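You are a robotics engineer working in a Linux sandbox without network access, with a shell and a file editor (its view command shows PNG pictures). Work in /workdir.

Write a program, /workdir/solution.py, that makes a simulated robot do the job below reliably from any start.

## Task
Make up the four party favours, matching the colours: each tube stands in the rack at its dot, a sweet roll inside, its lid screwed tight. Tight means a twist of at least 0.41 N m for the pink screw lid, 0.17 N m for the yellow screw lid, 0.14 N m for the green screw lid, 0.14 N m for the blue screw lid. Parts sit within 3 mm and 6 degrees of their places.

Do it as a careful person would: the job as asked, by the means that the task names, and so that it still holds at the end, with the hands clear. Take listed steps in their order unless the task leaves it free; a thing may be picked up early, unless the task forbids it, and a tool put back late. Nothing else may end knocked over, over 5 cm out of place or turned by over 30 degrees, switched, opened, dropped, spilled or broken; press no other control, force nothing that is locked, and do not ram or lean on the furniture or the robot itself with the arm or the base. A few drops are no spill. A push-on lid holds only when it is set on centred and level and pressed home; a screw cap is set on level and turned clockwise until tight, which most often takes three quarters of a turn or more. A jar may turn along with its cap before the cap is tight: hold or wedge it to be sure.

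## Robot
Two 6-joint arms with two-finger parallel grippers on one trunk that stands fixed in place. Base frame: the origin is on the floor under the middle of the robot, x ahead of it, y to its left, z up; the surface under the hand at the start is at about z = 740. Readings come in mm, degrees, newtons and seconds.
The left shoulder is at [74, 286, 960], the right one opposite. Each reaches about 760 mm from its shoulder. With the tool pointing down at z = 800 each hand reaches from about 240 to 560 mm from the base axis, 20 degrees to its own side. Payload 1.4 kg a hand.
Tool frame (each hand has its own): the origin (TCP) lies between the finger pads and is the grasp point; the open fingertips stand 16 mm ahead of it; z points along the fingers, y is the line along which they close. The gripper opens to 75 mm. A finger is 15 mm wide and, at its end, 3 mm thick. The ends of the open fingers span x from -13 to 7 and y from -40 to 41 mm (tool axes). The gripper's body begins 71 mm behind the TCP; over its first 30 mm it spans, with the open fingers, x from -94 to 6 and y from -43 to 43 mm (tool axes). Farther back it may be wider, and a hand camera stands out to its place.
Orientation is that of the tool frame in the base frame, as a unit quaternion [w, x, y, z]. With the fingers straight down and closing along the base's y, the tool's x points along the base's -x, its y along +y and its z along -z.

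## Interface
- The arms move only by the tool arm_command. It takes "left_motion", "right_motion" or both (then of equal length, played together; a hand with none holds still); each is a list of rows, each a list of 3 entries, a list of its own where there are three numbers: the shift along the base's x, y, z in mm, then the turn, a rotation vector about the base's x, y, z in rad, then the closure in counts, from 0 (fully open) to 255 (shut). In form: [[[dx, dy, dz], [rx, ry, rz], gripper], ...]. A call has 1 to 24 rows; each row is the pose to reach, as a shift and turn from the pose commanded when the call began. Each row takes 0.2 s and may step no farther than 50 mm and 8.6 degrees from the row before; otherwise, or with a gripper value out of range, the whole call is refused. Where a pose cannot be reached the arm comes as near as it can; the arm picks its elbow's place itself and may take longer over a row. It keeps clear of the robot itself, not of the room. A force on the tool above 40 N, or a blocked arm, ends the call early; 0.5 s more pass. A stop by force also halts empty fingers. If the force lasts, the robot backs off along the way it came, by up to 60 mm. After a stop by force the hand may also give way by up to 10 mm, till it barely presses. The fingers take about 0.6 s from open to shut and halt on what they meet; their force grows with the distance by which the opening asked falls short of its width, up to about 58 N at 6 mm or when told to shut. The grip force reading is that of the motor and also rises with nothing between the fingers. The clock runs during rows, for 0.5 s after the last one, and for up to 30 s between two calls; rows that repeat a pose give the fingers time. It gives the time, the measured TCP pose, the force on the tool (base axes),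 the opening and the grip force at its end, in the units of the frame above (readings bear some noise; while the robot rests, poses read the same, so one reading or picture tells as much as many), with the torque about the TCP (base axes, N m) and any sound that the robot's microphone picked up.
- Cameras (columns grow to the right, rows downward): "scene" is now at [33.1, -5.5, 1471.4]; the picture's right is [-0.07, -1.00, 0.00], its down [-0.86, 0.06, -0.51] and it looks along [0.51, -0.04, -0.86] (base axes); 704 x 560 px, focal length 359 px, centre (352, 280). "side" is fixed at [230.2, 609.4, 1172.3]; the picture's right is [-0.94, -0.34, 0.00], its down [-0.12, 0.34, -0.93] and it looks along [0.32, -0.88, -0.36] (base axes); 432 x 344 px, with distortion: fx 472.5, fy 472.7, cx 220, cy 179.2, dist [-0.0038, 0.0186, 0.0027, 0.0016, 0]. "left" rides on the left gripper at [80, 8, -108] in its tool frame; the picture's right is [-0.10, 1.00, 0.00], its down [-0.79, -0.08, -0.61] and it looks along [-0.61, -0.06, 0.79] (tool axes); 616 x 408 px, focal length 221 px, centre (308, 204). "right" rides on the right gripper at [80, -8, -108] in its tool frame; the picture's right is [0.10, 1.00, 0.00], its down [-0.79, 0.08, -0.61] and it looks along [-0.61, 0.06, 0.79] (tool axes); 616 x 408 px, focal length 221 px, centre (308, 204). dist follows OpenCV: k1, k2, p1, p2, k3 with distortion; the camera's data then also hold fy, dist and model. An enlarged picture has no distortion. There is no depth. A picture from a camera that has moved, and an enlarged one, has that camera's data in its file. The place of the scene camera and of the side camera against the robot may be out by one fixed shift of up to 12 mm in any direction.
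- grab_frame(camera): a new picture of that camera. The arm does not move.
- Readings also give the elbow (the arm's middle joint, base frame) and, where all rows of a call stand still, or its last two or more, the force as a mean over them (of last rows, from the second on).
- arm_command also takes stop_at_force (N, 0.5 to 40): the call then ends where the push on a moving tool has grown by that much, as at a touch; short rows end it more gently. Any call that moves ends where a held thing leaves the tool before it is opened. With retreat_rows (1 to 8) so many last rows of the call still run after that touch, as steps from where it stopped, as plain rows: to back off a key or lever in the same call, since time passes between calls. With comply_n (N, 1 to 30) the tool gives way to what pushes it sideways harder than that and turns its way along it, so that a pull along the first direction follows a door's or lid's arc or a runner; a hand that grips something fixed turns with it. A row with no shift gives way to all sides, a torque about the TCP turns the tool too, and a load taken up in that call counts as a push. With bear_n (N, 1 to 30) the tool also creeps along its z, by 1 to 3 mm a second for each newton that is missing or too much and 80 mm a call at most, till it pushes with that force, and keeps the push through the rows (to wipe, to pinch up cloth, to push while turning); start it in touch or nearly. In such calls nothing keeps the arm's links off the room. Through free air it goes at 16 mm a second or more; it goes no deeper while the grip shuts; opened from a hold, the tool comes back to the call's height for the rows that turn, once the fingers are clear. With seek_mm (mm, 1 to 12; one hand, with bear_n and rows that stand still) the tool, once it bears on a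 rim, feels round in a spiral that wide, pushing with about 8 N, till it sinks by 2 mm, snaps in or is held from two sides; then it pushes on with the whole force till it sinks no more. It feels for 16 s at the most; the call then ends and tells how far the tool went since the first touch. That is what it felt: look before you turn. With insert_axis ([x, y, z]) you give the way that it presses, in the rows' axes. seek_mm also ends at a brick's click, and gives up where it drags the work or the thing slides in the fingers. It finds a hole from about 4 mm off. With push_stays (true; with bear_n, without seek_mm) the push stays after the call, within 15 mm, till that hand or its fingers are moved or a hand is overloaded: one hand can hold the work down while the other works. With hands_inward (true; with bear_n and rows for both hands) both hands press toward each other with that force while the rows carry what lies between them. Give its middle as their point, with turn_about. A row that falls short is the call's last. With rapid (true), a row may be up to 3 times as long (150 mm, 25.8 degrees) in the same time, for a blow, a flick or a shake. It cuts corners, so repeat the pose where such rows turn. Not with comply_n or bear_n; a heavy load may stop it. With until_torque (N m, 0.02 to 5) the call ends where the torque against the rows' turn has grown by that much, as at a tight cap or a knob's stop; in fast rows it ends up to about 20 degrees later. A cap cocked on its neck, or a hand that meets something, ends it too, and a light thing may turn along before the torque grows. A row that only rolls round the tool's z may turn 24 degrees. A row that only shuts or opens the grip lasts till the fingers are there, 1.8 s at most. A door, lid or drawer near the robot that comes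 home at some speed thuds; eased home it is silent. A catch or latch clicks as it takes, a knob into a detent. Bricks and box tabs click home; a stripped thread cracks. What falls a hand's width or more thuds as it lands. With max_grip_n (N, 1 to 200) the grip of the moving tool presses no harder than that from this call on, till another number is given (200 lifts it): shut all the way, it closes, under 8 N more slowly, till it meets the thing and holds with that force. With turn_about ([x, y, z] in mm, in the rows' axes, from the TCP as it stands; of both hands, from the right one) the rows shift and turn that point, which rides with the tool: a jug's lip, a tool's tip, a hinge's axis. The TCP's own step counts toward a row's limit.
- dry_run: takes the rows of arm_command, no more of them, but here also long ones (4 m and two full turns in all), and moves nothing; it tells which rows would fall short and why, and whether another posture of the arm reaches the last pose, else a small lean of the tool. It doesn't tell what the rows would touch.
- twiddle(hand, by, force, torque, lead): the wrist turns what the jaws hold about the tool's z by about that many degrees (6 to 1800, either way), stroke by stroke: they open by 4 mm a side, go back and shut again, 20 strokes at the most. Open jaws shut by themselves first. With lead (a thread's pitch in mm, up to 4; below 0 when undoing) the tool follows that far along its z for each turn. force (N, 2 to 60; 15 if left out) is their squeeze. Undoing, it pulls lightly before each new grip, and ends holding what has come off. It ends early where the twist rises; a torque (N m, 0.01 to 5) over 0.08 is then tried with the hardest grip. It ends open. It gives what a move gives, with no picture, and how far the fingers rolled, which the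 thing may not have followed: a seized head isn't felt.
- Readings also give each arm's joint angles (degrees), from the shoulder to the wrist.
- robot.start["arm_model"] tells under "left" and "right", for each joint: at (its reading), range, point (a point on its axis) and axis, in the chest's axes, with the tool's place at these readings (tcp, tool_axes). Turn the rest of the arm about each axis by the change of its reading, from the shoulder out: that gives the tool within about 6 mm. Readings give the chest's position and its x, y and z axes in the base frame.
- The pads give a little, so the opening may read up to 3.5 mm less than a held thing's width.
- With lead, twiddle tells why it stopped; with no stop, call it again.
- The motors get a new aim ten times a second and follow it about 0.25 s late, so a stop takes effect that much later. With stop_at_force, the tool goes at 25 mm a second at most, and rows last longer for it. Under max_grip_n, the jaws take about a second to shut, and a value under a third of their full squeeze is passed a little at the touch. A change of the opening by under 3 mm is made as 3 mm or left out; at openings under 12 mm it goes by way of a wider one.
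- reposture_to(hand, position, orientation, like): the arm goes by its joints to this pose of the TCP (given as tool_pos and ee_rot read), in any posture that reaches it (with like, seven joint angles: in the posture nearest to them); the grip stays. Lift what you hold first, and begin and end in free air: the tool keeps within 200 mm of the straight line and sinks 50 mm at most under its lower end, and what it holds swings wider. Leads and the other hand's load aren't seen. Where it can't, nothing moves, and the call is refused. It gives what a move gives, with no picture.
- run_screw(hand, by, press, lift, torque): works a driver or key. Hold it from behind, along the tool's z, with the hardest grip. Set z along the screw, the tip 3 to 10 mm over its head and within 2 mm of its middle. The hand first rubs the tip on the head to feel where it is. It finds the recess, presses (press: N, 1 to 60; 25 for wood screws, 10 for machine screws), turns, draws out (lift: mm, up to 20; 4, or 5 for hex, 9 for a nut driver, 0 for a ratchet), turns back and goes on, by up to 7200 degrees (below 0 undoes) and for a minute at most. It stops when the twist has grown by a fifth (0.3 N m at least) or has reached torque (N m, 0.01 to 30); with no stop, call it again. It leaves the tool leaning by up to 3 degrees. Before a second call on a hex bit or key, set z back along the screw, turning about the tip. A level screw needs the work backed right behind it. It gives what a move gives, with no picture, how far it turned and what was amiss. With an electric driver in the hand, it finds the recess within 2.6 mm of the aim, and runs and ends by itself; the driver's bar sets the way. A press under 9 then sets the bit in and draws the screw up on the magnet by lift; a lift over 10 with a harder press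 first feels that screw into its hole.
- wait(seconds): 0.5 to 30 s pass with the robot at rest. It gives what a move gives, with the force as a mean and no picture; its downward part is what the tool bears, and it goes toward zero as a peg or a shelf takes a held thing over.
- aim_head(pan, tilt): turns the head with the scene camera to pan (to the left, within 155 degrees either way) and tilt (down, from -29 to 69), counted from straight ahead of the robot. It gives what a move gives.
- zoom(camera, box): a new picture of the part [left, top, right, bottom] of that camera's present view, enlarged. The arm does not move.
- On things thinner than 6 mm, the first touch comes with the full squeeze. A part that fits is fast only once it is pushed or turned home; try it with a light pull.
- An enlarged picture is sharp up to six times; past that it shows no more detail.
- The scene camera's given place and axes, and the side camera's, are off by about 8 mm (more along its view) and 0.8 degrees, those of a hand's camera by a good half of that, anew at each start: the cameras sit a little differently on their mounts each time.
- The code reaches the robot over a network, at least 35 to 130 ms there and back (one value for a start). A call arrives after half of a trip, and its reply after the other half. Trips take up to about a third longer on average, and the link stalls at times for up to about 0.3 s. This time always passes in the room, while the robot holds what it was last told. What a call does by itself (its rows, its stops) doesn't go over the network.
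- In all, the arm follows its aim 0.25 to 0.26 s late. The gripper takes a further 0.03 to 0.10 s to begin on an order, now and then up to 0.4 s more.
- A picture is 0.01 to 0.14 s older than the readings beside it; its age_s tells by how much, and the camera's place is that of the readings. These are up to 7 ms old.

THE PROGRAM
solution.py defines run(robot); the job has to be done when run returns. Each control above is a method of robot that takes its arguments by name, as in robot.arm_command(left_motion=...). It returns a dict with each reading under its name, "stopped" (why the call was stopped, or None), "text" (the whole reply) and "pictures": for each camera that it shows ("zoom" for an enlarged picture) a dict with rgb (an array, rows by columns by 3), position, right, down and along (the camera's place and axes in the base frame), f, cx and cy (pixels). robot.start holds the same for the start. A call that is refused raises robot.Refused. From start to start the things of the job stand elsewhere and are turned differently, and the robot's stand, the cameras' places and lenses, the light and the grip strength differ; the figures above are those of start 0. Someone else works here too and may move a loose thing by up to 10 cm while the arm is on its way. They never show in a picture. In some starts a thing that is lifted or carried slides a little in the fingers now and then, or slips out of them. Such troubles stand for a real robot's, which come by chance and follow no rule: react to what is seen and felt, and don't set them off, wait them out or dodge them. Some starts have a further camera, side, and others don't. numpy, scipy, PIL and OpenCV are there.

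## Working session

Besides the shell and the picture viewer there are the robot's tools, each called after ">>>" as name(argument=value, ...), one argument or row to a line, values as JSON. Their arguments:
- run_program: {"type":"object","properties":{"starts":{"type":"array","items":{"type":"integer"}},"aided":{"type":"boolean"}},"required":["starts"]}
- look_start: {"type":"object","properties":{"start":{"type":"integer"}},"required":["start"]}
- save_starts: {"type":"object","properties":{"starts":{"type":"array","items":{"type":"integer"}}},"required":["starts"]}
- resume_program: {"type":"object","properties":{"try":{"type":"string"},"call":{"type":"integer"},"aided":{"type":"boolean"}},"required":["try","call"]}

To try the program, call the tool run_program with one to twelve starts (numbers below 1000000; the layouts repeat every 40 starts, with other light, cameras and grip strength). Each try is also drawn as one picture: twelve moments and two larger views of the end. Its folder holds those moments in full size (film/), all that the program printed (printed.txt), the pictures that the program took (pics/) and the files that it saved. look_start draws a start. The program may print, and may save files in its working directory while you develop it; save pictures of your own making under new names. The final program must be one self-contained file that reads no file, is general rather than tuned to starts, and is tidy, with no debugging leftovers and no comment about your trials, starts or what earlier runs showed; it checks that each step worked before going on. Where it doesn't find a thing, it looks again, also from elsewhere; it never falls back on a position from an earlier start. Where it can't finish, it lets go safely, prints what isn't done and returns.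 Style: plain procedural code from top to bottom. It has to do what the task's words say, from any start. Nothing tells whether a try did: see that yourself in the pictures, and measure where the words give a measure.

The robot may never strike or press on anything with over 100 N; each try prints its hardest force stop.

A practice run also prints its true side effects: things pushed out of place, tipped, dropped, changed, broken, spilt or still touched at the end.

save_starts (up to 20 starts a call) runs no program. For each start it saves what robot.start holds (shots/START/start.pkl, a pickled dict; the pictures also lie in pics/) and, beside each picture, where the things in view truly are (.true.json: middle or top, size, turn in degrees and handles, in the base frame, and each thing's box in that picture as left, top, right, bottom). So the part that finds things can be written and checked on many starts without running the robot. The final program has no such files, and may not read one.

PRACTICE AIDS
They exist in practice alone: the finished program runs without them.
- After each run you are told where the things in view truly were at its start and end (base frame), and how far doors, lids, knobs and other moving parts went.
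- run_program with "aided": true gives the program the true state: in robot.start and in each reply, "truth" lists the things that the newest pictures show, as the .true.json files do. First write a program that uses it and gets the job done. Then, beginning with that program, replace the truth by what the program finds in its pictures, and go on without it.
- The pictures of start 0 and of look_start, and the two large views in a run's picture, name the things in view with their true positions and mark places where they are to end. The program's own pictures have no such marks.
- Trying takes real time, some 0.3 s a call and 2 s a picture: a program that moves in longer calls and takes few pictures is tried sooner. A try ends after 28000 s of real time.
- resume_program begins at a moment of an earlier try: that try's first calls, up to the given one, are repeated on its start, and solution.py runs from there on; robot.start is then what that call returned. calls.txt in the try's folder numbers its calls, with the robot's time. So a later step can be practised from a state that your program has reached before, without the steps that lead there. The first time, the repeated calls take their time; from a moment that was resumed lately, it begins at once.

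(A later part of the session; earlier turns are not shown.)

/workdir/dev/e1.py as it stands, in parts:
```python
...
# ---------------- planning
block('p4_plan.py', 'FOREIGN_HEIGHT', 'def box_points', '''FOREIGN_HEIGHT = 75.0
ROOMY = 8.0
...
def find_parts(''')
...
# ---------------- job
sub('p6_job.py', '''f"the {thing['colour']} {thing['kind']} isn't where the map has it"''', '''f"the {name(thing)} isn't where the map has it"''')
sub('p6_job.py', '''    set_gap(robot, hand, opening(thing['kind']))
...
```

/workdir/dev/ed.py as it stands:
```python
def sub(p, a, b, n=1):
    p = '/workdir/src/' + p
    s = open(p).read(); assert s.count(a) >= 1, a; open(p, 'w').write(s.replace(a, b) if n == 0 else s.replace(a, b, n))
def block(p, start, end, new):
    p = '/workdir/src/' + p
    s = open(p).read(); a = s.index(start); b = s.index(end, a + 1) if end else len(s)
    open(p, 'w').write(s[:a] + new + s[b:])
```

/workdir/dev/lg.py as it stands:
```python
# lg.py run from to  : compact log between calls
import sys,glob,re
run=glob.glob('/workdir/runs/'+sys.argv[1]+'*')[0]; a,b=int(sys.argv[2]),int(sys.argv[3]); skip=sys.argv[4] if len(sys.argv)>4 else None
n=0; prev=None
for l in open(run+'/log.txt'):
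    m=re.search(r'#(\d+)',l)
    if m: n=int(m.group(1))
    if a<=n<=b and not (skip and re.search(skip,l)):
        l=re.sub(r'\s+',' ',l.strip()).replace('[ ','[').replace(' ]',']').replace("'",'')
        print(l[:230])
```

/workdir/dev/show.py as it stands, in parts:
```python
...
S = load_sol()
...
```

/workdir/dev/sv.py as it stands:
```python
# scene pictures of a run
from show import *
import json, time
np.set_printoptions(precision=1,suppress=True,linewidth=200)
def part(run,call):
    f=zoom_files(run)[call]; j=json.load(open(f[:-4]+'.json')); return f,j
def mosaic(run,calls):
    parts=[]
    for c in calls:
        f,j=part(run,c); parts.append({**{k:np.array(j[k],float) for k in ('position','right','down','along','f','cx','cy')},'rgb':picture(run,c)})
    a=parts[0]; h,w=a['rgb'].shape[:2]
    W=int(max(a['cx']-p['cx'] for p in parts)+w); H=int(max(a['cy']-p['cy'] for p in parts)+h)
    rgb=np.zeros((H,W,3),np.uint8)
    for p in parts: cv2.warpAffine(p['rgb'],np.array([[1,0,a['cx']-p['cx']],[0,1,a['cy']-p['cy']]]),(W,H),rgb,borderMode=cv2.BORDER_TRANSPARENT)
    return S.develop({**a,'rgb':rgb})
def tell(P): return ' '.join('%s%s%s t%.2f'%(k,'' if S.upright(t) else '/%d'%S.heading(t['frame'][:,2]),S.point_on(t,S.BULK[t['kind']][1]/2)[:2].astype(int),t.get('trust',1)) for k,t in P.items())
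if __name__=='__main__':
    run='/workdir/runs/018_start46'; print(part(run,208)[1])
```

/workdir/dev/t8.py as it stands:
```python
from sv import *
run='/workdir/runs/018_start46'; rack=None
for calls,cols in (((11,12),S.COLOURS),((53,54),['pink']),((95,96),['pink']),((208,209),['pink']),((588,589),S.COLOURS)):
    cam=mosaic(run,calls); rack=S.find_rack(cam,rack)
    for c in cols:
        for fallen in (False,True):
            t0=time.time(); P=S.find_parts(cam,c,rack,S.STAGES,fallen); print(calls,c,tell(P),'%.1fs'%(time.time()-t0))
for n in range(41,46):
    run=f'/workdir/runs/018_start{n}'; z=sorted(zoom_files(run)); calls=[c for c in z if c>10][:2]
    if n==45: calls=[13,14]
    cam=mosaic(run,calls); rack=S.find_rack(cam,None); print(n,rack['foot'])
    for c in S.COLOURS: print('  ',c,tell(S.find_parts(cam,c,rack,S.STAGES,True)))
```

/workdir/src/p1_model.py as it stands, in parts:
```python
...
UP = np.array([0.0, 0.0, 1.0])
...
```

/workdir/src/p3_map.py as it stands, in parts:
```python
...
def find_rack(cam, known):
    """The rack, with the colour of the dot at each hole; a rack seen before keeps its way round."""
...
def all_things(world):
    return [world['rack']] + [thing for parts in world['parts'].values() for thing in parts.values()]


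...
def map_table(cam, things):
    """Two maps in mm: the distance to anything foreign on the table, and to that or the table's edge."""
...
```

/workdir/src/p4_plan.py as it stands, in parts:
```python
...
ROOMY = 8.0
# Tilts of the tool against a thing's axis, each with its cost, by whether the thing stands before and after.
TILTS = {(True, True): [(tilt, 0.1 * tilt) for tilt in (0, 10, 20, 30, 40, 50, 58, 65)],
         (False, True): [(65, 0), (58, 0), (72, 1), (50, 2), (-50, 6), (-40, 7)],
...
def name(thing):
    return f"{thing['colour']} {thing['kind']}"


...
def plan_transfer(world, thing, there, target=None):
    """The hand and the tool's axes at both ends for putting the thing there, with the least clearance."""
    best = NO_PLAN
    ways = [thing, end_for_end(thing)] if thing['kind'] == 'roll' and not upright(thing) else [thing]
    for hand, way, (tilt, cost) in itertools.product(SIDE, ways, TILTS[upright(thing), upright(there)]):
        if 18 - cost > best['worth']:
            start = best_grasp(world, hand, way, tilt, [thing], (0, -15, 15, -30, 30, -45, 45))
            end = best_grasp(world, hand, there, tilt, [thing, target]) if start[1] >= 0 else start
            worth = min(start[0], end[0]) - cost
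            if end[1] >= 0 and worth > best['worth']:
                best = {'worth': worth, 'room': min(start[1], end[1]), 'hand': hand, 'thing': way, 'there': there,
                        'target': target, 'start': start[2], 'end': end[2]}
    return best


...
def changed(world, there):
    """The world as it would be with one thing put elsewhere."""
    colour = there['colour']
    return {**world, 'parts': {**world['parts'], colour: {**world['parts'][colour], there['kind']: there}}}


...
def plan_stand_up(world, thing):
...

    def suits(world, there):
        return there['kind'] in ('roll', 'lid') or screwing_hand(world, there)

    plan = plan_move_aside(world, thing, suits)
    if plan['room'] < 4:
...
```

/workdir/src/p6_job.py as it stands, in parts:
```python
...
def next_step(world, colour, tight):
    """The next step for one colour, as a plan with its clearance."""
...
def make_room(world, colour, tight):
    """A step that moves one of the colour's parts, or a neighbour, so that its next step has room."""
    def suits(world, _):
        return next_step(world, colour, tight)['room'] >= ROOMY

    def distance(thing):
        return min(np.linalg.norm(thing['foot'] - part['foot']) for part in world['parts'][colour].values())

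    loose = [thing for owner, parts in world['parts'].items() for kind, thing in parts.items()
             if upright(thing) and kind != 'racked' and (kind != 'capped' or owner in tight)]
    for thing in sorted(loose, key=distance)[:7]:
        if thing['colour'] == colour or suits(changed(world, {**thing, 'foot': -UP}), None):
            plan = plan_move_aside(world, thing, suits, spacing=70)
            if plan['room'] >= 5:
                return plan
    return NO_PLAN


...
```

```bash
cd /workdir/dev; cat > e2.py <<'EOF'
from ed import *
sub('p4_plan.py', "[(tilt, 0.1 * tilt) for tilt in (0, 10, 20, 30, 40, 50, 58, 65)]", "[(tilt, 0.1 * abs(tilt)) for tilt in (0, 10, 20, 30, 40, 50, 58, 65, -10, -20, -30)]")
sub('p4_plan.py', "        if 18 - cost > best['worth']:", "        if 18 - cost > best['worth'] and not (target and tilt < 0):")
sub('p6_job.py', '''    def suits(world, _):
        return next_step(world, colour, tight)['room'] >= ROOMY
''', '''    def suits(world, there):
        plan = next_step(world, colour, tight)
        return plan['room'] >= ROOMY and ('screw' in plan or plan['target'] or name(plan['thing']) != name(there))
''')
sub('p6_job.py', "suits(changed(world, {**thing, 'foot': -UP}), None)", "suits(changed(world, {**thing, 'foot': -UP}), thing)")
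EOF
python3 e2.py; python3 tsim.py 26 35 23 39 | cut -c1-260; cd ..; ./build.sh dbg; cd dev; sed -i 's/S.find_parts(cam,c,rack,S.STAGES,fallen)/S.find_parts(cam,c,rack,S.STAGES,fallen)/' t8.py; python3 - <<'EOF'
from sv import *
run='/workdir/runs/018_start46'; rack=None
cam=mosaic(run,(208,209)); rack=S.find_rack(cam,None)
parts={c:S.find_parts(cam,c,rack,S.STAGES,True) for c in S.COLOURS}
w={'rack':rack,'parts':parts}; w['foreign'],w['room']=S.map_table(cam,S.all_things(w))
for c in parts: print(c,tell(parts[c]))
t0=time.time(); p=S.next_step(w,'pink',{'pink'}); print(time.time()-t0,{k:v for k,v in p.items() if k not in('thing',)})
cv2.imwrite('m.png',np.hstack([np.clip(w[k]*3,0,255).astype(np.uint8) for k in('foreign','room')]))
EOF
```

```text
26 OK 3s p.rR0/53 p.lR0/20 Sl[885,80] p.cR20/67 y.rL40/22 y.lL20/35 Sl[870,90] y.cR30/21 g.rR20/67 b.t>L30/26 b.rR0/46 b.lR0/32 Sr[855,90] b.cR20/50 g.l>R10/25 g.lL0/25 Sl[855,80] g.cR20/19
35 OK 4s p.rR0/40 p.lR0/21 Sl[855,70] p.cR20/28 y.t>L20/32 y.rR0/34 y.lL10/24 Sl[855,90] y.cR0/31 g.rR0/29 b.t>R0/18 b.rR0/63 b.lR0/42 Sl[855,90] b.cR10/71 g.l>R10/27 g.lR0/41 Sl[855,90] g.cR0/25
23 OK 3s p.rL50/33 p.lL10/17 Sl[855,110] p.cL20/26 y.t>L20/21 y.rL10/28 y.lL30/8 Sl[855,90] y.cR40/20 g.rL20/44 g.lL10/25 Sl[855,100] g.cL30/19 b.rR30/98 b.lL0/33 Sl[855,100] b.cR30/19
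39 OK 3s p.t>L20/43 p.rR10/20 p.lR40/17 Sl[855,100] p.cL58/49 y.rL20/25 y.lL20/8 Sl[855,70] y.cL65/11 g.rR40/20 g.lL0/22 Sl[855,70] g.cR58/19 b.t>L10/71 b.rR10/71 b.lL10/24 Sr[855,70] b.cR50/19
1497 solution.py
pink capped/-56[ 451 -128] t0.62
yellow lid[483 -24] t0.88 roll[ 385 -236] t0.58 tube[534 139] t0.74
green lid[ 463 -257] t0.93 roll[549 -59] t0.71 tube[416 120] t0.81
blue lid[ 419 -145] t0.78 roll[ 519 -290] t0.62 tube[555  82] t0.81
0.2364490032196045 {'worth': np.float64(8.474950941051048), 'room': np.float64(11.952585771472986), 'hand': 'right', 'there': {'kind': 'capped', 'colour': 'pink', 'foot': array([405.,  15., 740.]), 'frame': array([[1., 0., 0.],
       [0., 1., 0.],
       [0., 0., 1.]]), 'lid': 76.0}, 'target': None, 'start': array([[-0.5,  0.8, -0.1],
       [ 0.8,  0.5,  0.2],
       [ 0.3, -0. , -1. ]]), 'end': array([[-0.2, -0.7,  0.6],
       [-0.2,  0.7,  0.7],
       [-1. ,  0. , -0.3]])}
```

>>> run_program(
  starts=[40,41,42,43,44,45,46,47],
  aided=true,
)

```text
start 40: the program ran to its end; ended at 1928 s after 1222 calls; force stops 0; side effects: favour lid yellow is still touched; picture: runs/021_start40/film.png
truly, at the start (base frame, mm): brown favour rack middle [595.0, -96.0, 757.0], turned 91.0 degrees; pink banded tube middle [327.0, 106.0, 785.0], turned 101.0 degrees; pink sweet roll middle [605.0, -267.0, 778.0], turned 60.0 degrees; yellow banded tube middle [477.0, 143.0, 785.0], turned 129.0 degrees; yellow sweet roll middle [310.0, -232.0, 778.0], turned 10.0 degrees; green banded tube middle [342.0, 38.0, 785.0], turned 70.0 degrees; green sweet roll middle [514.0, -242.0, 778.0], turned 5.0 degrees; blue banded tube middle [459.0, -10.0, 785.0], turned 56.0 degrees; blue sweet roll middle [460.0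, -240.0, 778.0], turned 9.0 degrees; pink screw lid middle [478.0, -166.0, 749.0], turned -42.0 degrees; yellow screw lid middle [404.0, -166.0, 749.0], turned -87.0 degrees; green screw lid middle [400.0, -228.0, 749.0], turned 175.0 degrees; blue screw lid middle [352.0, -48.0, 749.0], turned -69.0 degrees; pink soap box middle [358.0, 210.0, 756.0], turned -90.0 degrees; blue yo-yo box middle [343.0, 305.0, 758.0], turned -90.0 degrees; green crayon box middle [463.0, 275.0, 753.0], turned -90.0 degrees
truly, at the end (base frame, mm): brown favour rack middle [595.0, -96.0, 757.0], turned 91.0 degrees; pink banded tube middle [596.0, -195.0, 793.0], turned -118.0 degrees; pink sweet roll middle [594.0, -195.0, 790.0], turned -102.0 degrees; yellow banded tube middle [594.0, -130.0, 831.0], turned 10.0 degrees; yellow sweet roll middle [595.0, -127.0, 828.0], turned -57.0 degrees; green banded tube middle [593.0, -64.0, 793.0], turned -33.0 degrees; green sweet roll middle [595.0, -65.0, 790.0], turned -63.0 degrees; blue banded tube middle [597.0, 90.0, 788.0], turned 45.0 degrees; blue sweet roll middle [597.0, 88.0, 781.0], turned 65.0 degrees; pink screw lid middle [596.0, -195.0, 832.0], turned 48.0 degrees; yellow screw lid middle [593.0, -129.0, 871.0], turned 9.0 degrees; green screw lid middle [593.0, -64.0, 832.0], turned -47.0 degrees; blue screw lid middle [597.0, 90.0, 749.0], turned -47.0 degrees; leaflet middle [782.0, -46.0, 873.0], turned -88.0 degrees; brown shipping box back bottom flap middle [347.0, 485.0, 751.0], turned to 0.0 degrees (shut 90.0, open 0.0); brown shipping box right bottom flap middle [351.0, 455.0, 744.0], turned to -0.0 degrees (shut 90.0, open 0.0)
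truly, parts that move: brown shipping box back bottom flap turns from 90 (shut) to 0 (open) degrees: 0 at the start, 0 to 0 on the way, 0 at the end; brown shipping box right bottom flap turns from 90 (shut) to 0 (open) degrees: -0 at the start, -0 to -0 on the way, -0 at the end
troubles: ["#210 the yellow tube isn't where it was", "#281 the yellow lid isn't where it was", "#411 the load won't line up with the rack", "#512 the load won't line up with the rack", "#892 the brown rack isn't where it was", "#971 the brown rack isn't where it was", "#1025 the brown rack isn't where it was", "#1070 the brown rack isn't where it was", "#1124 the brown rack isn't where it was", "#1178 the brown rack isn't where it was", "#1222 the brown rack isn't where it was"] real 2053 s
too many troubles

start 41: the program ran to its end; ended at 1139 s after 697 calls; force stops 3, the hardest at 40 N; side effects: none; picture: runs/021_start41/film.png
truly, at the start (base frame, mm): brown favour rack middle [599.0, 26.0, 757.0], turned -93.0 degrees; pink banded tube middle [436.0, 135.0, 785.0], turned -132.0 degrees; pink sweet roll middle [490.0, -190.0, 778.0], turned 39.0 degrees; yellow banded tube middle [513.0, 205.0, 785.0], turned 59.0 degrees; yellow sweet roll middle [462.0, -138.0, 778.0], turned 130.0 degrees; green banded tube middle [374.0, 108.0, 785.0], turned 104.0 degrees; green sweet roll middle [519.0, -124.0, 778.0], turned -105.0 degrees; blue banded tube middle [506.0, 128.0, 785.0], turned -15.0 degrees; blue sweet roll middle [353.0, -142.0, 778.0], turned 118.0 degrees; pink screw lid middle [493.0, -40.0, 749.0], turned -84.0 degrees; yellow screw lid middle [444.0, 39.0, 749.0], turned -68.0 degrees; green screw lid middle [419.0, -37.0, 749.0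], turned -145.0 degrees; blue screw lid middle [351.0, 24.0, 749.0], turned -102.0 degrees; pink soap box middle [408.0, 310.0, 756.0], turned -90.0 degrees; blue yo-yo box middle [393.0, 405.0, 758.0], turned -90.0 degrees; green crayon box middle [513.0, 375.0, 753.0], turned -90.0 degrees
truly, at the end (base frame, mm): brown favour rack middle [599.0, 26.0, 757.0], turned -93.0 degrees; pink banded tube middle [604.0, 125.0, 793.0], turned 138.0 degrees; pink sweet roll middle [602.0, 127.0, 790.0], turned -12.0 degrees; yellow banded tube middle [448.0, 177.0, 785.0], turned -5.0 degrees; yellow sweet roll middle [449.0, 175.0, 782.0], turned -5.0 degrees; green banded tube middle [373.0, 108.0, 785.0], turned 103.0 degrees; green sweet roll middle [375.0, 110.0, 782.0], turned -154.0 degrees; blue banded tube middle [506.0, 128.0, 785.0], turned -15.0 degrees; blue sweet roll middle [353.0, -142.0, 778.0], turned 118.0 degrees; pink screw lid middle [604.0, 125.0, 832.0], turned -12.0 degrees; yellow screw lid middle [448.0, 177.0, 824.0], turned 96.0 degrees; green screw lid middle [420.0, -38.0, 749.0], turned 179.0 degrees; blue screw lid middle [351.0, 24.0, 749.0], turned -102.0 degrees; pink soap box middle [408.0, 310.0, 756.0], turned -90.0 degrees; green crayon box middle [513.0, 375.0, 753.0], turned -90.0 degrees; blue yo-yo box middle [393.0, 405.0, 758.0], turned -90.0 degrees
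truly, parts that move: brown shipping box right bottom flap turns from 90 (shut) to 0 (open) degrees: -0 at the start, -0 to -0 on the way, -0 at the end
troubles: ["#73 the pink lid isn't where it was", "#78 the pink lid isn't where it was", "#304 the yellow tube isn't where the map has it", "#545 the load won't line up with the rack", "#564 the yellow capped isn't where the map has it", "#583 the green tube isn't where the map has it", "#613 the green tube isn't where the map has it", '#614 the right hand was stopped: stopped in row 2 (right hand): the force on the tool passed its limit at 40 N (the readings are from after the stop); the commanded pose is now the measured one', '#615 the right hand was stopped: stopped in row 2 (right hand): the force on the tool passed its limit at 40 N (the readings are from after the stop); the commanded pose is now the measured one', "#679 the green filled isn't where it was", '#697 the right hand was stopped: stopped in row 2 (right hand): the force on the tool passed its limit at 40 N (the readings are from after the stop); the commanded pose is now the measured one'] real 1248 s
too many troubles

start 42: the program ran to its end; ended at 1362 s after 887 calls; force stops 0; side effects: none; picture: runs/021_start42/film.png
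truly, at the start (base frame, mm): brown favour rack middle [626.0, 9.0, 757.0], turned -87.0 degrees; pink banded tube middle [407.0, 84.0, 785.0], turned 22.0 degrees; pink sweet roll middle [429.0, -165.0, 778.0], turned 171.0 degrees; yellow banded tube middle [609.0, 235.0, 785.0], turned 101.0 degrees; yellow sweet roll middle [365.0, -176.0, 778.0], turned 23.0 degrees; green banded tube middle [518.0, 164.0, 785.0], turned 109.0 degrees; green sweet roll middle [426.0, -33.0, 778.0], turned 141.0 degrees; blue banded tube middle [483.0, 92.0, 785.0], turned -85.0 degrees; blue sweet roll middle [328.0, -118.0, 778.0], turned -165.0 degrees; pink screw lid middle [546.0, 5.0, 749.0], turned -1.0 degrees; yellow screw lid middle [478.0, -33.0, 749.0], turned -88.0 degrees; green screw lid middle [353.0, -46.0, 749.0], turned 118.0 degrees; blue screw lid middle [419.0, 155.0, 749.0], turned -88.0 degrees; pink soap box middle [408.0, 310.0, 756.0], turned -90.0 degrees; blue yo-yo box middle [393.0, 405.0, 758.0], turned -90.0 degrees; green crayon box middle [513.0, 375.0, 753.0], turned -90.0 degrees
truly, at the end (base frame, mm): brown favour rack middle [626.0, 9.0, 757.0], turned -87.0 degrees; pink banded tube middle [623.0, 107.0, 793.0], turned -52.0 degrees; pink sweet roll middle [622.0, 109.0, 790.0], turned 119.0 degrees; yellow banded tube middle [625.0, 42.0, 793.0], turned 4.0 degrees; yellow sweet roll middle [625.0, 42.0, 790.0], turned -26.0 degrees; green banded tube middle [627.0, -25.0, 793.0], turned -7.0 degrees; green sweet roll middle [626.0, -23.0, 790.0], turned 64.0 degrees; blue banded tube middle [630.0, -90.0, 793.0], turned 170.0 degrees; blue sweet roll middle [628.0, -90.0, 790.0], turned 129.0 degrees; pink screw lid middle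 [623.0, 107.0, 832.0], turned 87.0 degrees; yellow screw lid middle [625.0, 42.0, 832.0], turned -16.0 degrees; green screw lid middle [627.0, -25.0, 832.0], turned -166.0 degrees; blue screw lid middle [630.0, -90.0, 832.0], turned -35.0 degrees; blue yo-yo box middle [393.0, 405.0, 758.0], turned -90.0 degrees; pink soap box middle [408.0, 310.0, 756.0], turned -90.0 degrees; brown shipping box right bottom flap middle [401.0, 555.0, 744.0], turned to -0.0 degrees (shut 90.0, open 0.0)
truly, parts that move: brown shipping box right bottom flap turns from 90 (shut) to 0 (open) degrees: -0 at the start, -0 to -0 on the way, -0 at the end
troubles: ["#263 the yellow filled isn't where the map has it", "#294 the yellow filled isn't where the map has it"] real 1508 s
All four favours are tight and stand in the rack.

start 43: the program ran to its end; ended at 1417 s after 936 calls; force stops 0; side effects: none; picture: runs/021_start43/film.png
truly, at the start (base frame, mm): brown favour rack middle [596.0, -64.0, 757.0], turned -99.0 degrees; pink banded tube middle [326.0, 77.0, 785.0], turned 119.0 degrees; pink sweet roll middle [540.0, -235.0, 778.0], turned 94.0 degrees; yellow banded tube middle [440.0, 141.0, 785.0], turned -55.0 degrees; yellow sweet roll middle [397.0, -173.0, 778.0], turned 159.0 degrees; green banded tube middle [307.0, 178.0, 785.0], turned 50.0 degrees; green sweet roll middle [504.0, -194.0, 778.0], turned -20.0 degrees; blue banded tube middle [405.0, 82.0, 785.0], turned -82.0 degrees; blue sweet roll middle [372.0, -220.0, 778.0], turned -177.0 degrees; pink screw lid middle [487.0, -126.0, 749.0], turned -1.0 degrees; yellow screw lid middle [483.0, 36.0, 749.0], turned -36.0 degrees; green screw lid middle [342.0, -102.0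, 749.0], turned 173.0 degrees; blue screw lid middle [472.0, -39.0, 749.0], turned 174.0 degrees; pink soap box middle [358.0, 260.0, 756.0], turned -90.0 degrees; blue yo-yo box middle [343.0, 355.0, 758.0], turned -90.0 degrees; green crayon box middle [463.0, 325.0, 753.0], turned -90.0 degrees
truly, at the end (base frame, mm): brown favour rack middle [596.0, -64.0, 757.0], turned -99.0 degrees; pink banded tube middle [610.0, 34.0, 793.0], turned -7.0 degrees; pink sweet roll middle [612.0, 34.0, 790.0], turned 43.0 degrees; yellow banded tube middle [601.0, -31.0, 793.0], turned -95.0 degrees; yellow sweet roll middle [600.0, -29.0, 790.0], turned 159.0 degrees; green banded tube middle [591.0, -97.0, 793.0], turned -45.0 degrees; green sweet roll middle [593.0, -97.0, 790.0], turned -70.0 degrees; blue banded tube middle [581.0, -162.0, 793.0], turned -150.0 degrees; blue sweet roll middle [583.0, -162.0, 790.0], turned 138.0 degrees; pink screw lid middle [610.0, 34.0, 832.0], turned -35.0 degrees; yellow screw lid middle [601.0, -31.0, 832.0], turned 106.0 degrees; green screw lid middle [591.0, -97.0, 832.0], turned -7.0 degrees; blue screw lid middle [581.0, -162.0, 832.0], turned -74.0 degrees; blue yo-yo box middle [343.0, 355.0, 758.0], turned -90.0 degrees; brown shipping box right bottom flap middle [351.0, 505.0, 744.0], turned to -0.0 degrees (shut 90.0, open 0.0); brown shipping box back bottom flap middle [347.0, 535.0, 751.0], turned to 0.0 degrees (shut 90.0, open 0.0)
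truly, parts that move: brown shipping box right bottom flap turns from 90 (shut) to 0 (open) degrees: -0 at the start, -0 to -0 on the way, -0 at the end; brown shipping box back bottom flap turns from 90 (shut) to 0 (open) degrees: 0 at the start, 0 to 0 on the way, 0 at the end
troubles: ["#237 the load won't line up with the rack", "#585 the green filled isn't where the map has it"] real 1668 s
All four favours are tight and stand in the rack.

start 44: the program ran to its end; ended at 815 s after 494 calls; force stops 0; side effects: none; picture: runs/021_start44/film.png
truly, at the start (base frame, mm): brown favour rack middle [578.0, -31.0, 757.0], turned -83.0 degrees; pink banded tube middle [350.0, 137.0, 785.0], turned 176.0 degrees; pink sweet roll middle [362.0, -89.0, 778.0], turned 0.0 degrees; yellow banded tube middle [509.0, 255.0, 785.0], turned -119.0 degrees; yellow sweet roll middle [337.0, -174.0, 778.0], turned -37.0 degrees; green banded tube middle [444.0, 285.0, 785.0], turned 135.0 degrees; green sweet roll middle [454.0, -207.0, 778.0], turned -176.0 degrees; blue banded tube middle [338.0, -10.0, 785.0], turned 66.0 degrees; blue sweet roll middle [499.0, -115.0, 778.0], turned -95.0 degrees; pink screw lid middle [437.0, -122.0, 749.0], turned -18.0 degrees; yellow screw lid middle [470.0, 38.0, 749.0], turned -69.0 degrees; green screw lid middle [289.0, -83.0, 749.0], turned 116.0 degrees; blue screw lid middle [319.0, 65.0, 749.0], turned -84.0 degrees; pink soap box middle [358.0, 310.0, 756.0], turned -90.0 degrees; blue yo-yo box middle [343.0, 405.0, 758.0], turned -90.0 degrees; green crayon box middle [463.0, 375.0, 753.0], turned -90.0 degrees
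truly, at the end (base frame, mm): 
truly, parts that move: brown shipping box right bottom flap turns from 90 (shut) to 0 (open) degrees: -0 at the start, -0 to -0 on the way, -0 at the end
troubles: ["#79 the pink capped isn't where the map has it", '#159 the load catches on the filled', "#182 the pink lid isn't where the map has it", "#393 the green roll isn't where it was", "#400 the green roll isn't where it was", "#419 the green tube isn't where it was", "#455 the blue roll isn't where it was", "#458 the blue tube isn't where the map has it", "#463 the blue roll isn't where it was", "#486 the blue roll isn't where the map has it", "#494 the blue roll isn't where the map has it"] real 968 s
too many troubles

start 45: the program ran to its end; ended at 4469 s after 3292 calls; force stops 0; side effects: none; picture: runs/021_start45/film.png
truly, at the start (base frame, mm): brown favour rack middle [565.0, -96.0, 757.0], turned -75.0 degrees; pink banded tube middle [344.0, 70.0, 785.0], turned -104.0 degrees; pink sweet roll middle [463.0, -261.0, 778.0], turned 0.0 degrees; yellow banded tube middle [373.0, 158.0, 785.0], turned -39.0 degrees; yellow sweet roll middle [345.0, -173.0, 778.0], turned 21.0 degrees; green banded tube middle [300.0, 136.0, 785.0], turned -146.0 degrees; green sweet roll middle [428.0, -176.0, 778.0], turned 147.0 degrees; blue banded tube middle [498.0, 100.0, 785.0], turned 44.0 degrees; blue sweet roll middle [295.0, -167.0, 778.0], turned 125.0 degrees; pink screw lid middle [444.0, -123.0, 749.0], turned -96.0 degrees; yellow screw lid middle [456.0, -49.0, 749.0], turned 97.0 degrees; green screw lid middle [448.0, 32.0, 749.0], turned -104.0 degrees; blue screw lid middle [315.0, -44.0, 749.0], turned 86.0 degrees; pink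 soap box middle [358.0, 260.0, 756.0], turned -90.0 degrees; blue yo-yo box middle [343.0, 355.0, 758.0], turned -90.0 degrees; green crayon box middle [463.0, 325.0, 753.0], turned -90.0 degrees
truly, at the end (base frame, mm): brown favour rack middle [565.0, -96.0, 757.0], turned -75.0 degrees; pink banded tube middle [539.0, -1.0, 793.0], turned 154.0 degrees; pink sweet roll middle [536.0, -1.0, 790.0], turned -69.0 degrees; yellow banded tube middle [556.0, -65.0, 793.0], turned -115.0 degrees; yellow sweet roll middle [559.0, -65.0, 790.0], turned -8.0 degrees; green banded tube middle [574.0, -128.0, 793.0], turned 136.0 degrees; green sweet roll middle [576.0, -129.0, 790.0], turned 105.0 degrees; blue banded tube middle [278.0, -202.0, 785.0], turned 108.0 degrees; blue sweet roll middle [278.0, -199.0, 782.0], turned 169.0 degrees; pink screw lid middle [539.0, -1.0, 832.0], turned -11.0 degrees; yellow screw lid middle [556.0, -65.0, 832.0], turned -135.0 degrees; green screw lid middle [574.0, -128.0, 832.0], turned -47.0 degrees; blue screw lid middle [317.0, -55.0, 761.0], turned 178.0 degrees; leaflet middle [799.0, -61.0, 873.0], turned -90.0 degrees; address label middle [574.0, 310.0, 815.0], turned -90.0 degrees; label feeder middle [634.0, 310.0, 777.0], turned -90.0 degrees
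truly, parts that move: brown shipping box right bottom flap turns from 90 (shut) to 0 (open) degrees: -0 at the start, -0 to -0 on the way, -0 at the end; brown shipping box back bottom flap turns from 90 (shut) to 0 (open) degrees: 0 at the start, 0 to 0 on the way, 0 at the end
troubles: ["#17 the pink roll isn't where the map has it", "#409 the green filled isn't where the map has it", "#440 the green filled isn't where the map has it", "#650 the blue tube isn't where it was", "#653 the blue roll isn't where it was", "#686 the blue lid isn't where it was", "#689 the blue lid isn't where it was", "#737 the load won't line up with the rack"] real 4681 s
Not finished: pink, yellow, green, blue

start 46: the program ran to its end; ended at 1442 s after 919 calls; force stops 0; side effects: none; picture: runs/021_start46/film.png
truly, at the start (base frame, mm): brown favour rack middle [665.0, -114.0, 757.0], turned -73.0 degrees; pink banded tube middle [386.0, 2.0, 785.0], turned -10.0 degrees; pink sweet roll middle [530.0, -237.0, 778.0], turned -15.0 degrees; yellow banded tube middle [532.0, 134.0, 785.0], turned 16.0 degrees; yellow sweet roll middle [379.0, -250.0, 778.0], turned 161.0 degrees; green banded tube middle [411.0, 115.0, 785.0], turned -50.0 degrees; green sweet roll middle [546.0, -69.0, 778.0], turned -146.0 degrees; blue banded tube middle [553.0, 76.0, 785.0], turned -98.0 degrees; blue sweet roll middle [515.0, -304.0, 778.0], turned 64.0 degrees; pink screw lid middle [493.0, -177.0, 749.0], turned -79.0 degrees; yellow screw lid middle [479.0, -33.0, 749.0], turned 151.0 degrees; green screw lid middle [458.0, -271.0, 749.0], turned -114.0 degrees; blue screw lid middle [418.0, -153.0, 749.0], turned 24.0 degrees; pink soap box middle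 [458.0, 210.0, 756.0], turned -90.0 degrees; blue yo-yo box middle [443.0, 305.0, 758.0], turned -90.0 degrees; green crayon box middle [563.0, 275.0, 753.0], turned -90.0 degrees
truly, at the end (base frame, mm): brown favour rack middle [665.0, -114.0, 757.0], turned -73.0 degrees; pink banded tube middle [636.0, -19.0, 793.0], turned -77.0 degrees; pink sweet roll middle [638.0, -21.0, 790.0], turned -49.0 degrees; yellow banded tube middle [656.0, -83.0, 793.0], turned -34.0 degrees; yellow sweet roll middle [658.0, -83.0, 790.0], turned 138.0 degrees; green banded tube middle [675.0, -146.0, 793.0], turned -127.0 degrees; green sweet roll middle [673.0, -147.0, 790.0], turned 166.0 degrees; blue banded tube middle [694.0, -209.0, 793.0], turned -128.0 degrees; blue sweet roll middle [695.0, -211.0, 790.0], turned 108.0 degrees; pink screw lid middle [636.0, -19.0, 832.0], turned 78.0 degrees; yellow screw lid middle [656.0, -83.0, 832.0], turned -19.0 degrees; green screw lid middle [675.0, -146.0, 832.0], turned 1.0 degrees; blue screw lid middle [694.0, -209.0, 832.0], turned -148.0 degrees; brown shipping box back bottom flap middle [447.0, 485.0, 751.0], turned to 0.0 degrees (shut 90.0, open 0.0); brown shipping box right bottom flap middle [451.0, 455.0, 744.0], turned to -0.0 degrees (shut 90.0, open 0.0); blue yo-yo box middle [443.0, 305.0, 758.0], turned -90.0 degrees
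truly, parts that move: brown shipping box right bottom flap turns from 90 (shut) to 0 (open) degrees: -0 at the start, -0 to -0 on the way, -0 at the end; brown shipping box back bottom flap turns from 90 (shut) to 0 (open) degrees: 0 at the start, 0 to 0 on the way, 0 at the end
troubles: ["#517 the load won't line up with the filled"] real 1600 s
All four favours are tight and stand in the rack.

start 47: the program ran to its end; ended at 1567 s after 1082 calls; force stops 0; side effects: favour lid green is still touched; picture: runs/021_start47/film.png
truly, at the start (base frame, mm): brown favour rack middle [627.0, -31.0, 757.0], turned -85.0 degrees; pink banded tube middle [348.0, 107.0, 785.0], turned 175.0 degrees; pink sweet roll middle [651.0, -212.0, 778.0], turned 128.0 degrees; yellow banded tube middle [491.0, 237.0, 785.0], turned -95.0 degrees; yellow sweet roll middle [404.0, -250.0, 778.0], turned -27.0 degrees; green banded tube middle [428.0, 159.0, 785.0], turned -29.0 degrees; green sweet roll middle [538.0, -141.0, 778.0], turned 19.0 degrees; blue banded tube middle [462.0, 87.0, 785.0], turned 143.0 degrees; blue sweet roll middle [440.0, -192.0, 778.0], turned 79.0 degrees; pink screw lid middle [479.0, -107.0, 749.0], turned -100.0 degrees; yellow screw lid middle [533.0, -8.0, 749.0], turned -117.0 degrees; green screw lid middle [382.0, -37.0, 749.0], turned 104.0 degrees; blue screw lid middle [453.0, 1.0, 749.0], turned -157.0 degrees; pink soap box middle [408.0, 260.0, 756.0], turned -90.0 degrees; blue yo-yo box middle [393.0, 355.0, 758.0], turned -90.0 degrees; green crayon box middle [513.0, 325.0, 753.0], turned -90.0 degrees
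truly, at the end (base frame, mm): brown favour rack middle [627.0, -32.0, 757.0], turned -85.0 degrees; pink banded tube middle [619.0, 66.0, 793.0], turned 99.0 degrees; pink sweet roll middle [618.0, 66.0, 790.0], turned 75.0 degrees; yellow banded tube middle [625.0, 1.0, 793.0], turned -158.0 degrees; yellow sweet roll middle [627.0, -1.0, 790.0], turned -69.0 degrees; green banded tube middle [409.0, 129.0, 785.0], turned -25.0 degrees; green sweet roll middle [411.0, 131.0, 782.0], turned 40.0 degrees; blue banded tube middle [638.0, -130.0, 793.0], turned 12.0 degrees; blue sweet roll middle [637.0, -131.0, 790.0], turned 9.0 degrees; pink screw lid middle [619.0, 66.0, 832.0], turned 26.0 degrees; yellow screw lid middle [625.0, 1.0, 832.0], turned 1.0 degrees; green screw lid middle [411.0, 132.0, 840.0], turned 156.0 degrees; blue screw lid middle [638.0, -130.0, 832.0], turned 2.0 degrees; pink soap box middle [408.0, 260.0, 756.0], turned -90.0 degrees; green crayon box middle [513.0, 325.0, 753.0], turned -90.0 degrees; blue yo-yo box middle [393.0, 355.0, 758.0], turned -90.0 degrees
truly, parts that move: brown shipping box right bottom flap turns from 90 (shut) to 0 (open) degrees: -0 at the start, -0 to -0 on the way, -0 at the end; brown shipping box back bottom flap turns from 90 (shut) to 0 (open) degrees: 0 at the start, 0 to 0 on the way, 0 at the end
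troubles: ["#55 the pink lid isn't where it was", "#470 the green filled isn't where the map has it", "#505 the green lid isn't where it was", "#511 the green lid isn't where it was", "#527 the green lid isn't where the map has it", "#602 the blue filled isn't where it was", '#845 the load catches on the filled', '#920 the load catches on the filled', "#956 the green lid isn't where it was", "#990 the green lid isn't where it was", '#1082 the load catches on the filled'] real 1658 s
too many troubles
```

```bash
cd /workdir/dev; python3 lg.py 021_start40 395 412 | cut -c1-210; echo ...; python3 lg.py 021_start40 865 895 '^ *>' | cut -c1-260
```

```text
fit #395 yellow capped m0.69 q0.91 [600.2 -126.1 785.1] moved [-0.1 -0.2 0.2] lean [-0.4 -0.9] lid 75.5 lid [597, -126, 868] y80 t0 | roll [596, -124, 826] y29 t0 | tube [597, -126, 829] y82 t0
fit #395 brown rack m0.66 q0.63 [597.6 -100. 744.4] moved [-1.5 -2.4 5.] lean [-0.5 0.1]
fit #395 brown rack m0.69 q0.62 [597.6 -100.3 744.6] moved [-1.5 2.2 0.2] lean [-0.5 0.2]
both: [6.7 -1.4 6.6]
#396 662.8 r n6 [596.8 -136. 882.9] err [-0. 1.6 0.] 0.3 j6 -54 F [-0.1 0.1 -0.1] Tz -0.02 0.03 gap 40.1 39.6
fit #397 yellow capped m0.67 q0.90 [599.4 -131. 790.7] moved [-0.1 -0.1 0.2] lean [-0.7 -0.] lid 75.5 lid [596, -130, 873] y80 t0 | roll [595, -128, 831] y29 t0 | tube [596, -130, 834] y81 t0
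fit #397 brown rack m0.69 q0.53 [597.3 -98.7 743.4] moved [-1.7 3.7 -1.1] lean [-0.4 0.2]
fit #397 brown rack m0.69 q0.53 [597.3 -98.7 743.3] moved [-1.5 2.5 -0.] lean [-0.3 0.2]
both: [0.4 -0.7 13.2]
> line_up
#398 665.0 r n6 [596. -137.7 874.] err [-0.7 -1.7 -0.2] 0.3 j6 -55 F [0.9 -0.2 -0.3] Tz 0.01 0.02 gap 40.1 39.2
fit #399 yellow capped m0.64 q0.87 [597.9 -132.7 781.6] moved [0.1 0.2 -0.2] lean [-0.3 0.] lid 75.7 lid [595, -131, 865] y80 t1 | roll [594, -129, 822] y29 t1 | tube [595, -132, 825] y82 t1
fit #399 brown rack m0.64 q0.45 [597. -105.5 748.4] moved [-2.4 -6. 5.] lean [-0.7 0.8]
fit #399 brown rack m0.64 q0.50 [597.1 -104.1 747.3] moved [-1.3 3.7 -1.1] lean [-0.5 0.6]
both: [4. 0.3 -0.]
#400 667.0 r n6 [596.4 -140.6 878.9] err [0.5 0.2 0.3] 0.3 j6 -55 F [-6.5 0. -1.6] Tz -0.01 0.02 gap 40.1 39.0
fit #401 yellow capped m0.65 q0.85 [598.6 -136.1 786.5] moved [-0. 0. 0.] lean [-0.5 0.4] lid 75.6 lid [596, -134, 870] y80 t1 | roll [595, -133, 828] y29 t1 | tube [596, -135, 831] y82 t1
fit #401 brown rack m0.66 q0.55 [596.7 -101.3 745.1] moved [-1.3 7. -2.2] lean [-0.5 0.5]
fit #401 brown rack m0.66 q0.58 [596.8 -99.9 744.1] moved [-1.9 1.8 -1.] lean [-0.5 0.3]
both: [-3.5 -0.2 8.1]
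#402 669.1 r n6 [595.1 -135.7 874.8] err [-0.9 1.5 -0.5] 0.1 j6 -54 F [1.2 0.4 0.5] Tz 0.0 0.01 gap 40.1 38.9
fit #403 yellow capped m0.64 q0.82 [597.1 -131.2 782.3] moved [0. 0. -0.1] lean [-0.3 0.4] lid 75.6 lid [594, -130, 866] y80 t1 | roll [593, -128, 823] y29 t1 | tube [594, -130, 826] y82 t1
fit #403 brown rack m0.65 q0.43 [597. -100.9 745.3] moved [-1.8 -0.5 1.1] lean [-0.5 0.3]
fit #403 brown rack m0.64 q0.40 [597. -101.3 745.5] moved [-1.5 2.1 0.2] lean [-0.5 0.4]
both: [2.5 1.1 2.8]
#404 671.2 r n6 [595.5 -138.9 876.] err [-0.4 -0.7 -0.5] 0.3 j6 -55 F [3.1 1.2 -0.3] Tz -0.05 0.04 gap 40.1 39.1
fit #405 yellow capped m0.63 q0.83 [597.9 -134.7 783.5] moved [-0. 0. -0.] lean [-0.6 0.6] lid 75.7 lid [595, -133, 866] y80 t1 | roll [594, -131, 824] y29 t1 | tube [595, -133, 827] y81 t1
fit #405 brown rack m0.66 q0.45 [596.6 -106. 749.] moved [-1.8 -2.4 3.7] lean [-0.4 0.9]
fit #405 brown rack m0.66 q0.42 [596.3 -108.7 750.9] moved [-1.6 -0.1 1.8] lean [-0.2 1.3]
both: [3.8 -0.1 -0.]
#406 673.4 r n6 [597.2 -142.5 881.8] err [1.3 -0.4 1.2] 0.4 j6 -55 F [-4.3 -1.1 -0.7] Tz 0.01 -0.01 gap 40.1 38.9
fit #407 yellow capped m0.64 q0.90 [599.7 -138.5 789.3] moved [-0. -0.1 0.1] lean [-0.6 0.7] lid 75.6 lid [596, -136, 873] y80 t1 | roll [595, -135, 830] y28 t1 | tube [596, -137, 833] y81 t1
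fit #407 brown rack m0.64 q0.62 [596.8 -102.1 745.9] moved [-1.7 4.2 -3.1] lean [-0.3 0.5]
both: [-3.9 -1.2 9.1]
#408 675.4 r n6 [595.9 -139.2 877.6] err [-0.4 -0.1 0.4] 0.2 j6 -55 F [-0.1 0.3 0.5] Tz 0.0 0.03 gap 40.1 38.9
fit #409 yellow capped m0.64 q0.84 [597.9 -135.1 785.2] moved [-0. -0.1 0.1] lean [-0.3 0.5] lid 75.6 lid [595, -133, 869] y80 t1 | roll [594, -132, 826] y29 t1 | tube [595, -134, 829] y82 t1
fit #409 brown rack m0.65 q0.51 [596.7 -99.6 744.] moved [-1.6 4.7 -1.9] lean [-0.3 0.2]
fit #409 brown rack m0.62 q0.46 [596.4 -103.9 747.] moved [-1.8 -1.6 3.] lean [-0.4 0.7]
both: [-2.7 0.4 7.1]
#410 677.5 r n6 [596. -137.6 873.9] err [-0.3 -0.6 -1.1] 0.4 j6 -55 F [-3.3 0.4 -0.3] Tz -0.03 0.0 gap 40.1 39.0
fit #411 yellow capped m0.64 q0.85 [597.8 -133.4 781.4] moved [0.1 0.2 -0.1] lean [-0.2 0.6] lid 75.6 lid [595, -131, 865] y80 t1 | roll [594, -130, 822] y29 t1 | tube [595, -132, 825] y82 t1
fit #411 brown rack m0.65 q0.52 [596.8 -103.8 746.9] moved [-1.4 -1.5 2.8] lean [-0.4 0.6]
fit #411 brown rack m0.63 q0.46 [596.5 -108.8 750.4] moved [-1.8 -2.2 3.5] lean [-0.5 1.3]
both: [3. 0.3 0.2]
TROUBLE #411 the load wont line up with the rack
the load wont line up with the rack; looking again
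> put_down
#412 679.4 r n5 [597. -136.9 908.4] err [1. 0.7 -0.5] 0.1 j6 -55 F [-4. -0.1 -0.8] Tz -0.02 -0.01 gap 40.1 39.7
> set_on_table
...
#865 1376.9 l n14 [407.1 21.8 852.] err [1. -1.2 38.] 0.1 j6 35 F [-1.9 1.3 -0.5] Tz -0.01 -0.02 gap 40.1 58.0 {stop_at_force: 6} stopped in row 4 (left hand): the force on the tool changed by as much as was asked; the commanded p
#866 1378.5 l n5 [406. 22.8 847.6] err [-1.1 1. -0.4] 0.3 j6 35 F [1.1 -1.2 -0.7] Tz -0.01 -0.02 gap 40.1 57.7
#867 1380.3 l n12 [407.3 22.8 841.9] err [1.2 -0.2 27.9] 0.3 j6 35 F [-4.3 3.6 -0.3] Tz 0.02 0.01 gap 40.1 58.2 {stop_at_force: 6} stopped in row 6 (left hand): the force on the tool changed by as much as was asked; the commanded 
#868 1381.9 l n5 [406.3 23.1 840.] err [-1. 0.3 2.1] 0.3 j6 35 F [-2. 1.2 4.5] Tz 0.01 -0.01 gap 40.1 57.5
#869 1383.3 l n4 [406.5 23. 840.5] err [0.2 -0.1 -2.5] 0.2 j6 35 F [-1.8 1.5 1.] Tz -0.03 0.01 gap 40.1 58.2
#870 1384.5 l n2 [406.7 22.9 840.1] err [0.2 -0.1 -0.4] 0.0 j6 35 F [0.7 0.2 1.1] Tz 0.0 0.01 gap 55.0 0.1
#871 1386.1 l n5 [406.3 23.2 880.8] err [-0.4 0.3 -1.5] 0.0 j6 35 F [-1.6 0.9 -0.6] Tz 0.01 0.0 gap 55.0 0.0
#872 1387.7 l n5 [401.8 26.6 919.6] err [-0.6 0.3 -1.2] 0.5 j6 35 F [-0.1 0. -1.] Tz 0.02 -0.01 gap 55.0 0.1
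#873 1391.8 l n18 [250.1 430.2 1023.] err [0.1 0.2 3.] 0.6 j6 -29 F [2. -0.5 0.8] Tz -0.01 -0.02 gap 55.0 0.1
SURVEY #875 drift [2.9 20.3 0.] [array([-1.5, -3.6, 4.3]), array([0.3, 1. , -0.])] rack [590.1 -99.6] p:rac[591 -198]1.00 y:cap[421 131]0.66 g:rac[589 -66]1.00 b:cap[407 26]0.83
true yellow lid [421, 137, 824] y56 t0 | roll [421, 139, 782] y4 t0 | tube [421, 137, 785] y57 t0
true blue lid [407, 30, 824] y58 t0 | roll [407, 28, 782] y-50 t0 | tube [407, 30, 785] y-34 t0
STEP blue left room 21 capped -> rack [588.6 -0.6 748.] tilt 40
#876 1394.4 l n2 [249.7 430.3 1023.1] err [-0.4 0.1 0.1] 0.3 j6 -29 F [-0.9 -1.7 -0.4] Tz -0.01 -0.01 gap 59.0 0.0
#877 1398.8 l n19 [401.3 26. 891.3] err [-0.1 -0.2 -1.4] 0.5 j6 2 F [-1.5 1.6 -0.3] Tz 0.01 0.05 gap 59.0 0.1
fit #878 blue capped m0.74 q1.10 [403.2 16.5 745.1] moved [-1.7 -0.2 -1.4] lean [0.9 3.7] lid 75.5 lid [407, 30, 824] y58 t0 | roll [407, 28, 782] y-50 t0 | tube [407, 30, 785] y-34 t0
#879 1400.0 l n2 [400.1 24.9 868.1] err [-0.3 -0.5 0.6] 0.4 j6 4 F [-1.6 0.6 -0.7] Tz 0.01 -0.01 gap 59.0 0.0
fit #880 blue capped m0.76 q1.12 [403.6 19.4 745.6] moved [-1.4 0.8 0.5] lean [1. 3.7] lid 75.7 lid [407, 30, 824] y58 t0 | roll [407, 28, 782] y-50 t0 | tube [407, 30, 785] y-34 t0
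#881 1402.1 l n3 [401.2 29.9 838.4] err [0.1 1.3 0.] 0.3 j6 3 F [1. -1.1 1.2] Tz 0.02 0.01 gap 59.0 0.0 {stop_at_force: 20}
#882 1404.1 l n3 [400.7 30. 837.7] err [-0.5 0.1 -0.7] 0.4 j6 3 F [-0.3 0. -0.2] Tz 0.01 0.0 gap 40.1 39.1 {max_grip_n: 40}
#883 1405.5 l n4 [401.1 30.2 858.2] err [0.4 0.2 -1.5] 0.3 j6 3 F [0.6 -0.3 -2.4] Tz -0.01 0.01 gap 40.1 39.2
fit #884 blue capped m0.62 q0.98 [403.9 21.8 766.3] moved [-0.3 0.6 0.3] lean [1.2 2.9] lid 75.6 lid [407, 30, 844] y58 t1 | roll [407, 29, 802] y-50 t1 | tube [407, 30, 805] y-33 t1
#885 1407.1 l n4 [399.7 29.7 898.1] err [-1.4 -0.5 -0.1] 0.3 j6 3 F [0. -0.7 -1.2] Tz -0.06 0.05 gap 40.1 39.1
#886 1410.1 l n12 [582. -3.6 900.9] err [0.3 -1. -0.2] 0.3 j6 -15 F [4.3 -3.1 -0.2] Tz 0.03 -0.02 gap 40.1 39.1
fit #887 blue capped m0.61 q0.87 [586.6 -8.5 807.4] moved [1.1 -1.3 -1.3] lean [0.5 -1.1] lid 75.7 lid [586, -7, 886] y47 t3 | roll [587, -7, 843] y-61 t3 | tube [587, -5, 846] y-45 t3
fit #887 brown rack m0.36 q0.47 [598.7 -105.2 750.9] moved [-2.8 6.3 5.8] lean [1.4 3.2]
fit #887 brown rack m0.57 q0.47 [598.7 -105.1 750.9] moved [-2.8 0.4 0.1] lean [1.5 3.1]
both: [-4.8 5.8 27.5]
#888 1411.8 l n4 [591.8 12.8 887.5] err [0.9 0.7 0.] 0.2 j6 -15 F [4.1 -1.3 0.4] Tz 0.0 -0.03 gap 40.1 39.4
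#889 1413.6 l n6 [587.8 7.5 884.4] err [-0.7 -0.2 -0.1] 0.5 j6 -14 F [2.5 -1.8 -0.9] Tz -0.04 0.0 gap 40.1 39.0
fit #890 blue capped m0.61 q0.98 [589.8 -3.7 793.] moved [-1.4 1.7 1.4] lean [1. 4.2] lid 75.5 lid [593, 6, 870] y46 t2 | roll [593, 3, 827] y-62 t2 | tube [593, 5, 830] y-45 t2
fit #890 brown rack m0.56 q0.38 [597. -106.5 751.6] moved [-4. 1.8 0.6] lean [1.5 2.9]
fit #890 brown rack m0.57 q0.37 [597. -106.4 751.6] moved [-2.8 0.4 0.1] lean [1.6 2.9]
both: [1.8 0.7 12.4]
#891 1415.7 l n6 [590.4 3. 879.5] err [1.1 -0.3 2.6] 0.2 j6 -14 F [0.1 -1. -0.2] Tz 0.01 -0.02 gap 40.1 39.0
fit #892 blue capped m0.58 q0.88 [591.9 -6.3 787.9] moved [-0. -0. 0.] lean [1.3 3.] lid 75.4 lid [595, 1, 865] y47 t0 | roll [596, -1, 823] y-61 t0 | tube [595, 1, 826] y-45 t0
fit #892 brown rack m0.56 q0.35 [596.9 -105.6 751.3] moved [-2.8 1.2 -0.3] lean [1.8 2.8]
fit #892 brown rack m0.57 q0.34 [596.6 -105.3 751.4] moved [-3. 0.6 0.2] lean [2. 2.7]
TROUBLE #892 the brown rack isnt where it was
the brown rack isnt where it was; looking again
#893 1417.5 l n5 [589.8 2.7 914.1] err [-0.6 -0.3 -0.4] 0.2 j6 -14 F [-3.5 1.8 -1.1] Tz 0.02 -0.01 gap 40.1 39.0
#894 1420.7 l n12 [411.1 23.9 871.8] err [0.4 0.5 -0.9] 0.4 j6 37 F [0.3 0.6 -1.5] Tz -0.06 0.02 gap 40.1 39.1
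fit #895 blue capped m0.65 q0.94 [416.8 23.5 779.4] moved [0.7 0. -0.4] lean [0.5 0.1] lid 75.6 lid [417, 29, 858] y94 t4 | roll [418, 32, 816] y-14 t4 | tube [417, 32, 819] y3 t4
```

```bash
cd /workdir/dev; python3 show.py 021_start40 2 1.3 403 407 887 892
```

```text
(no output)
```

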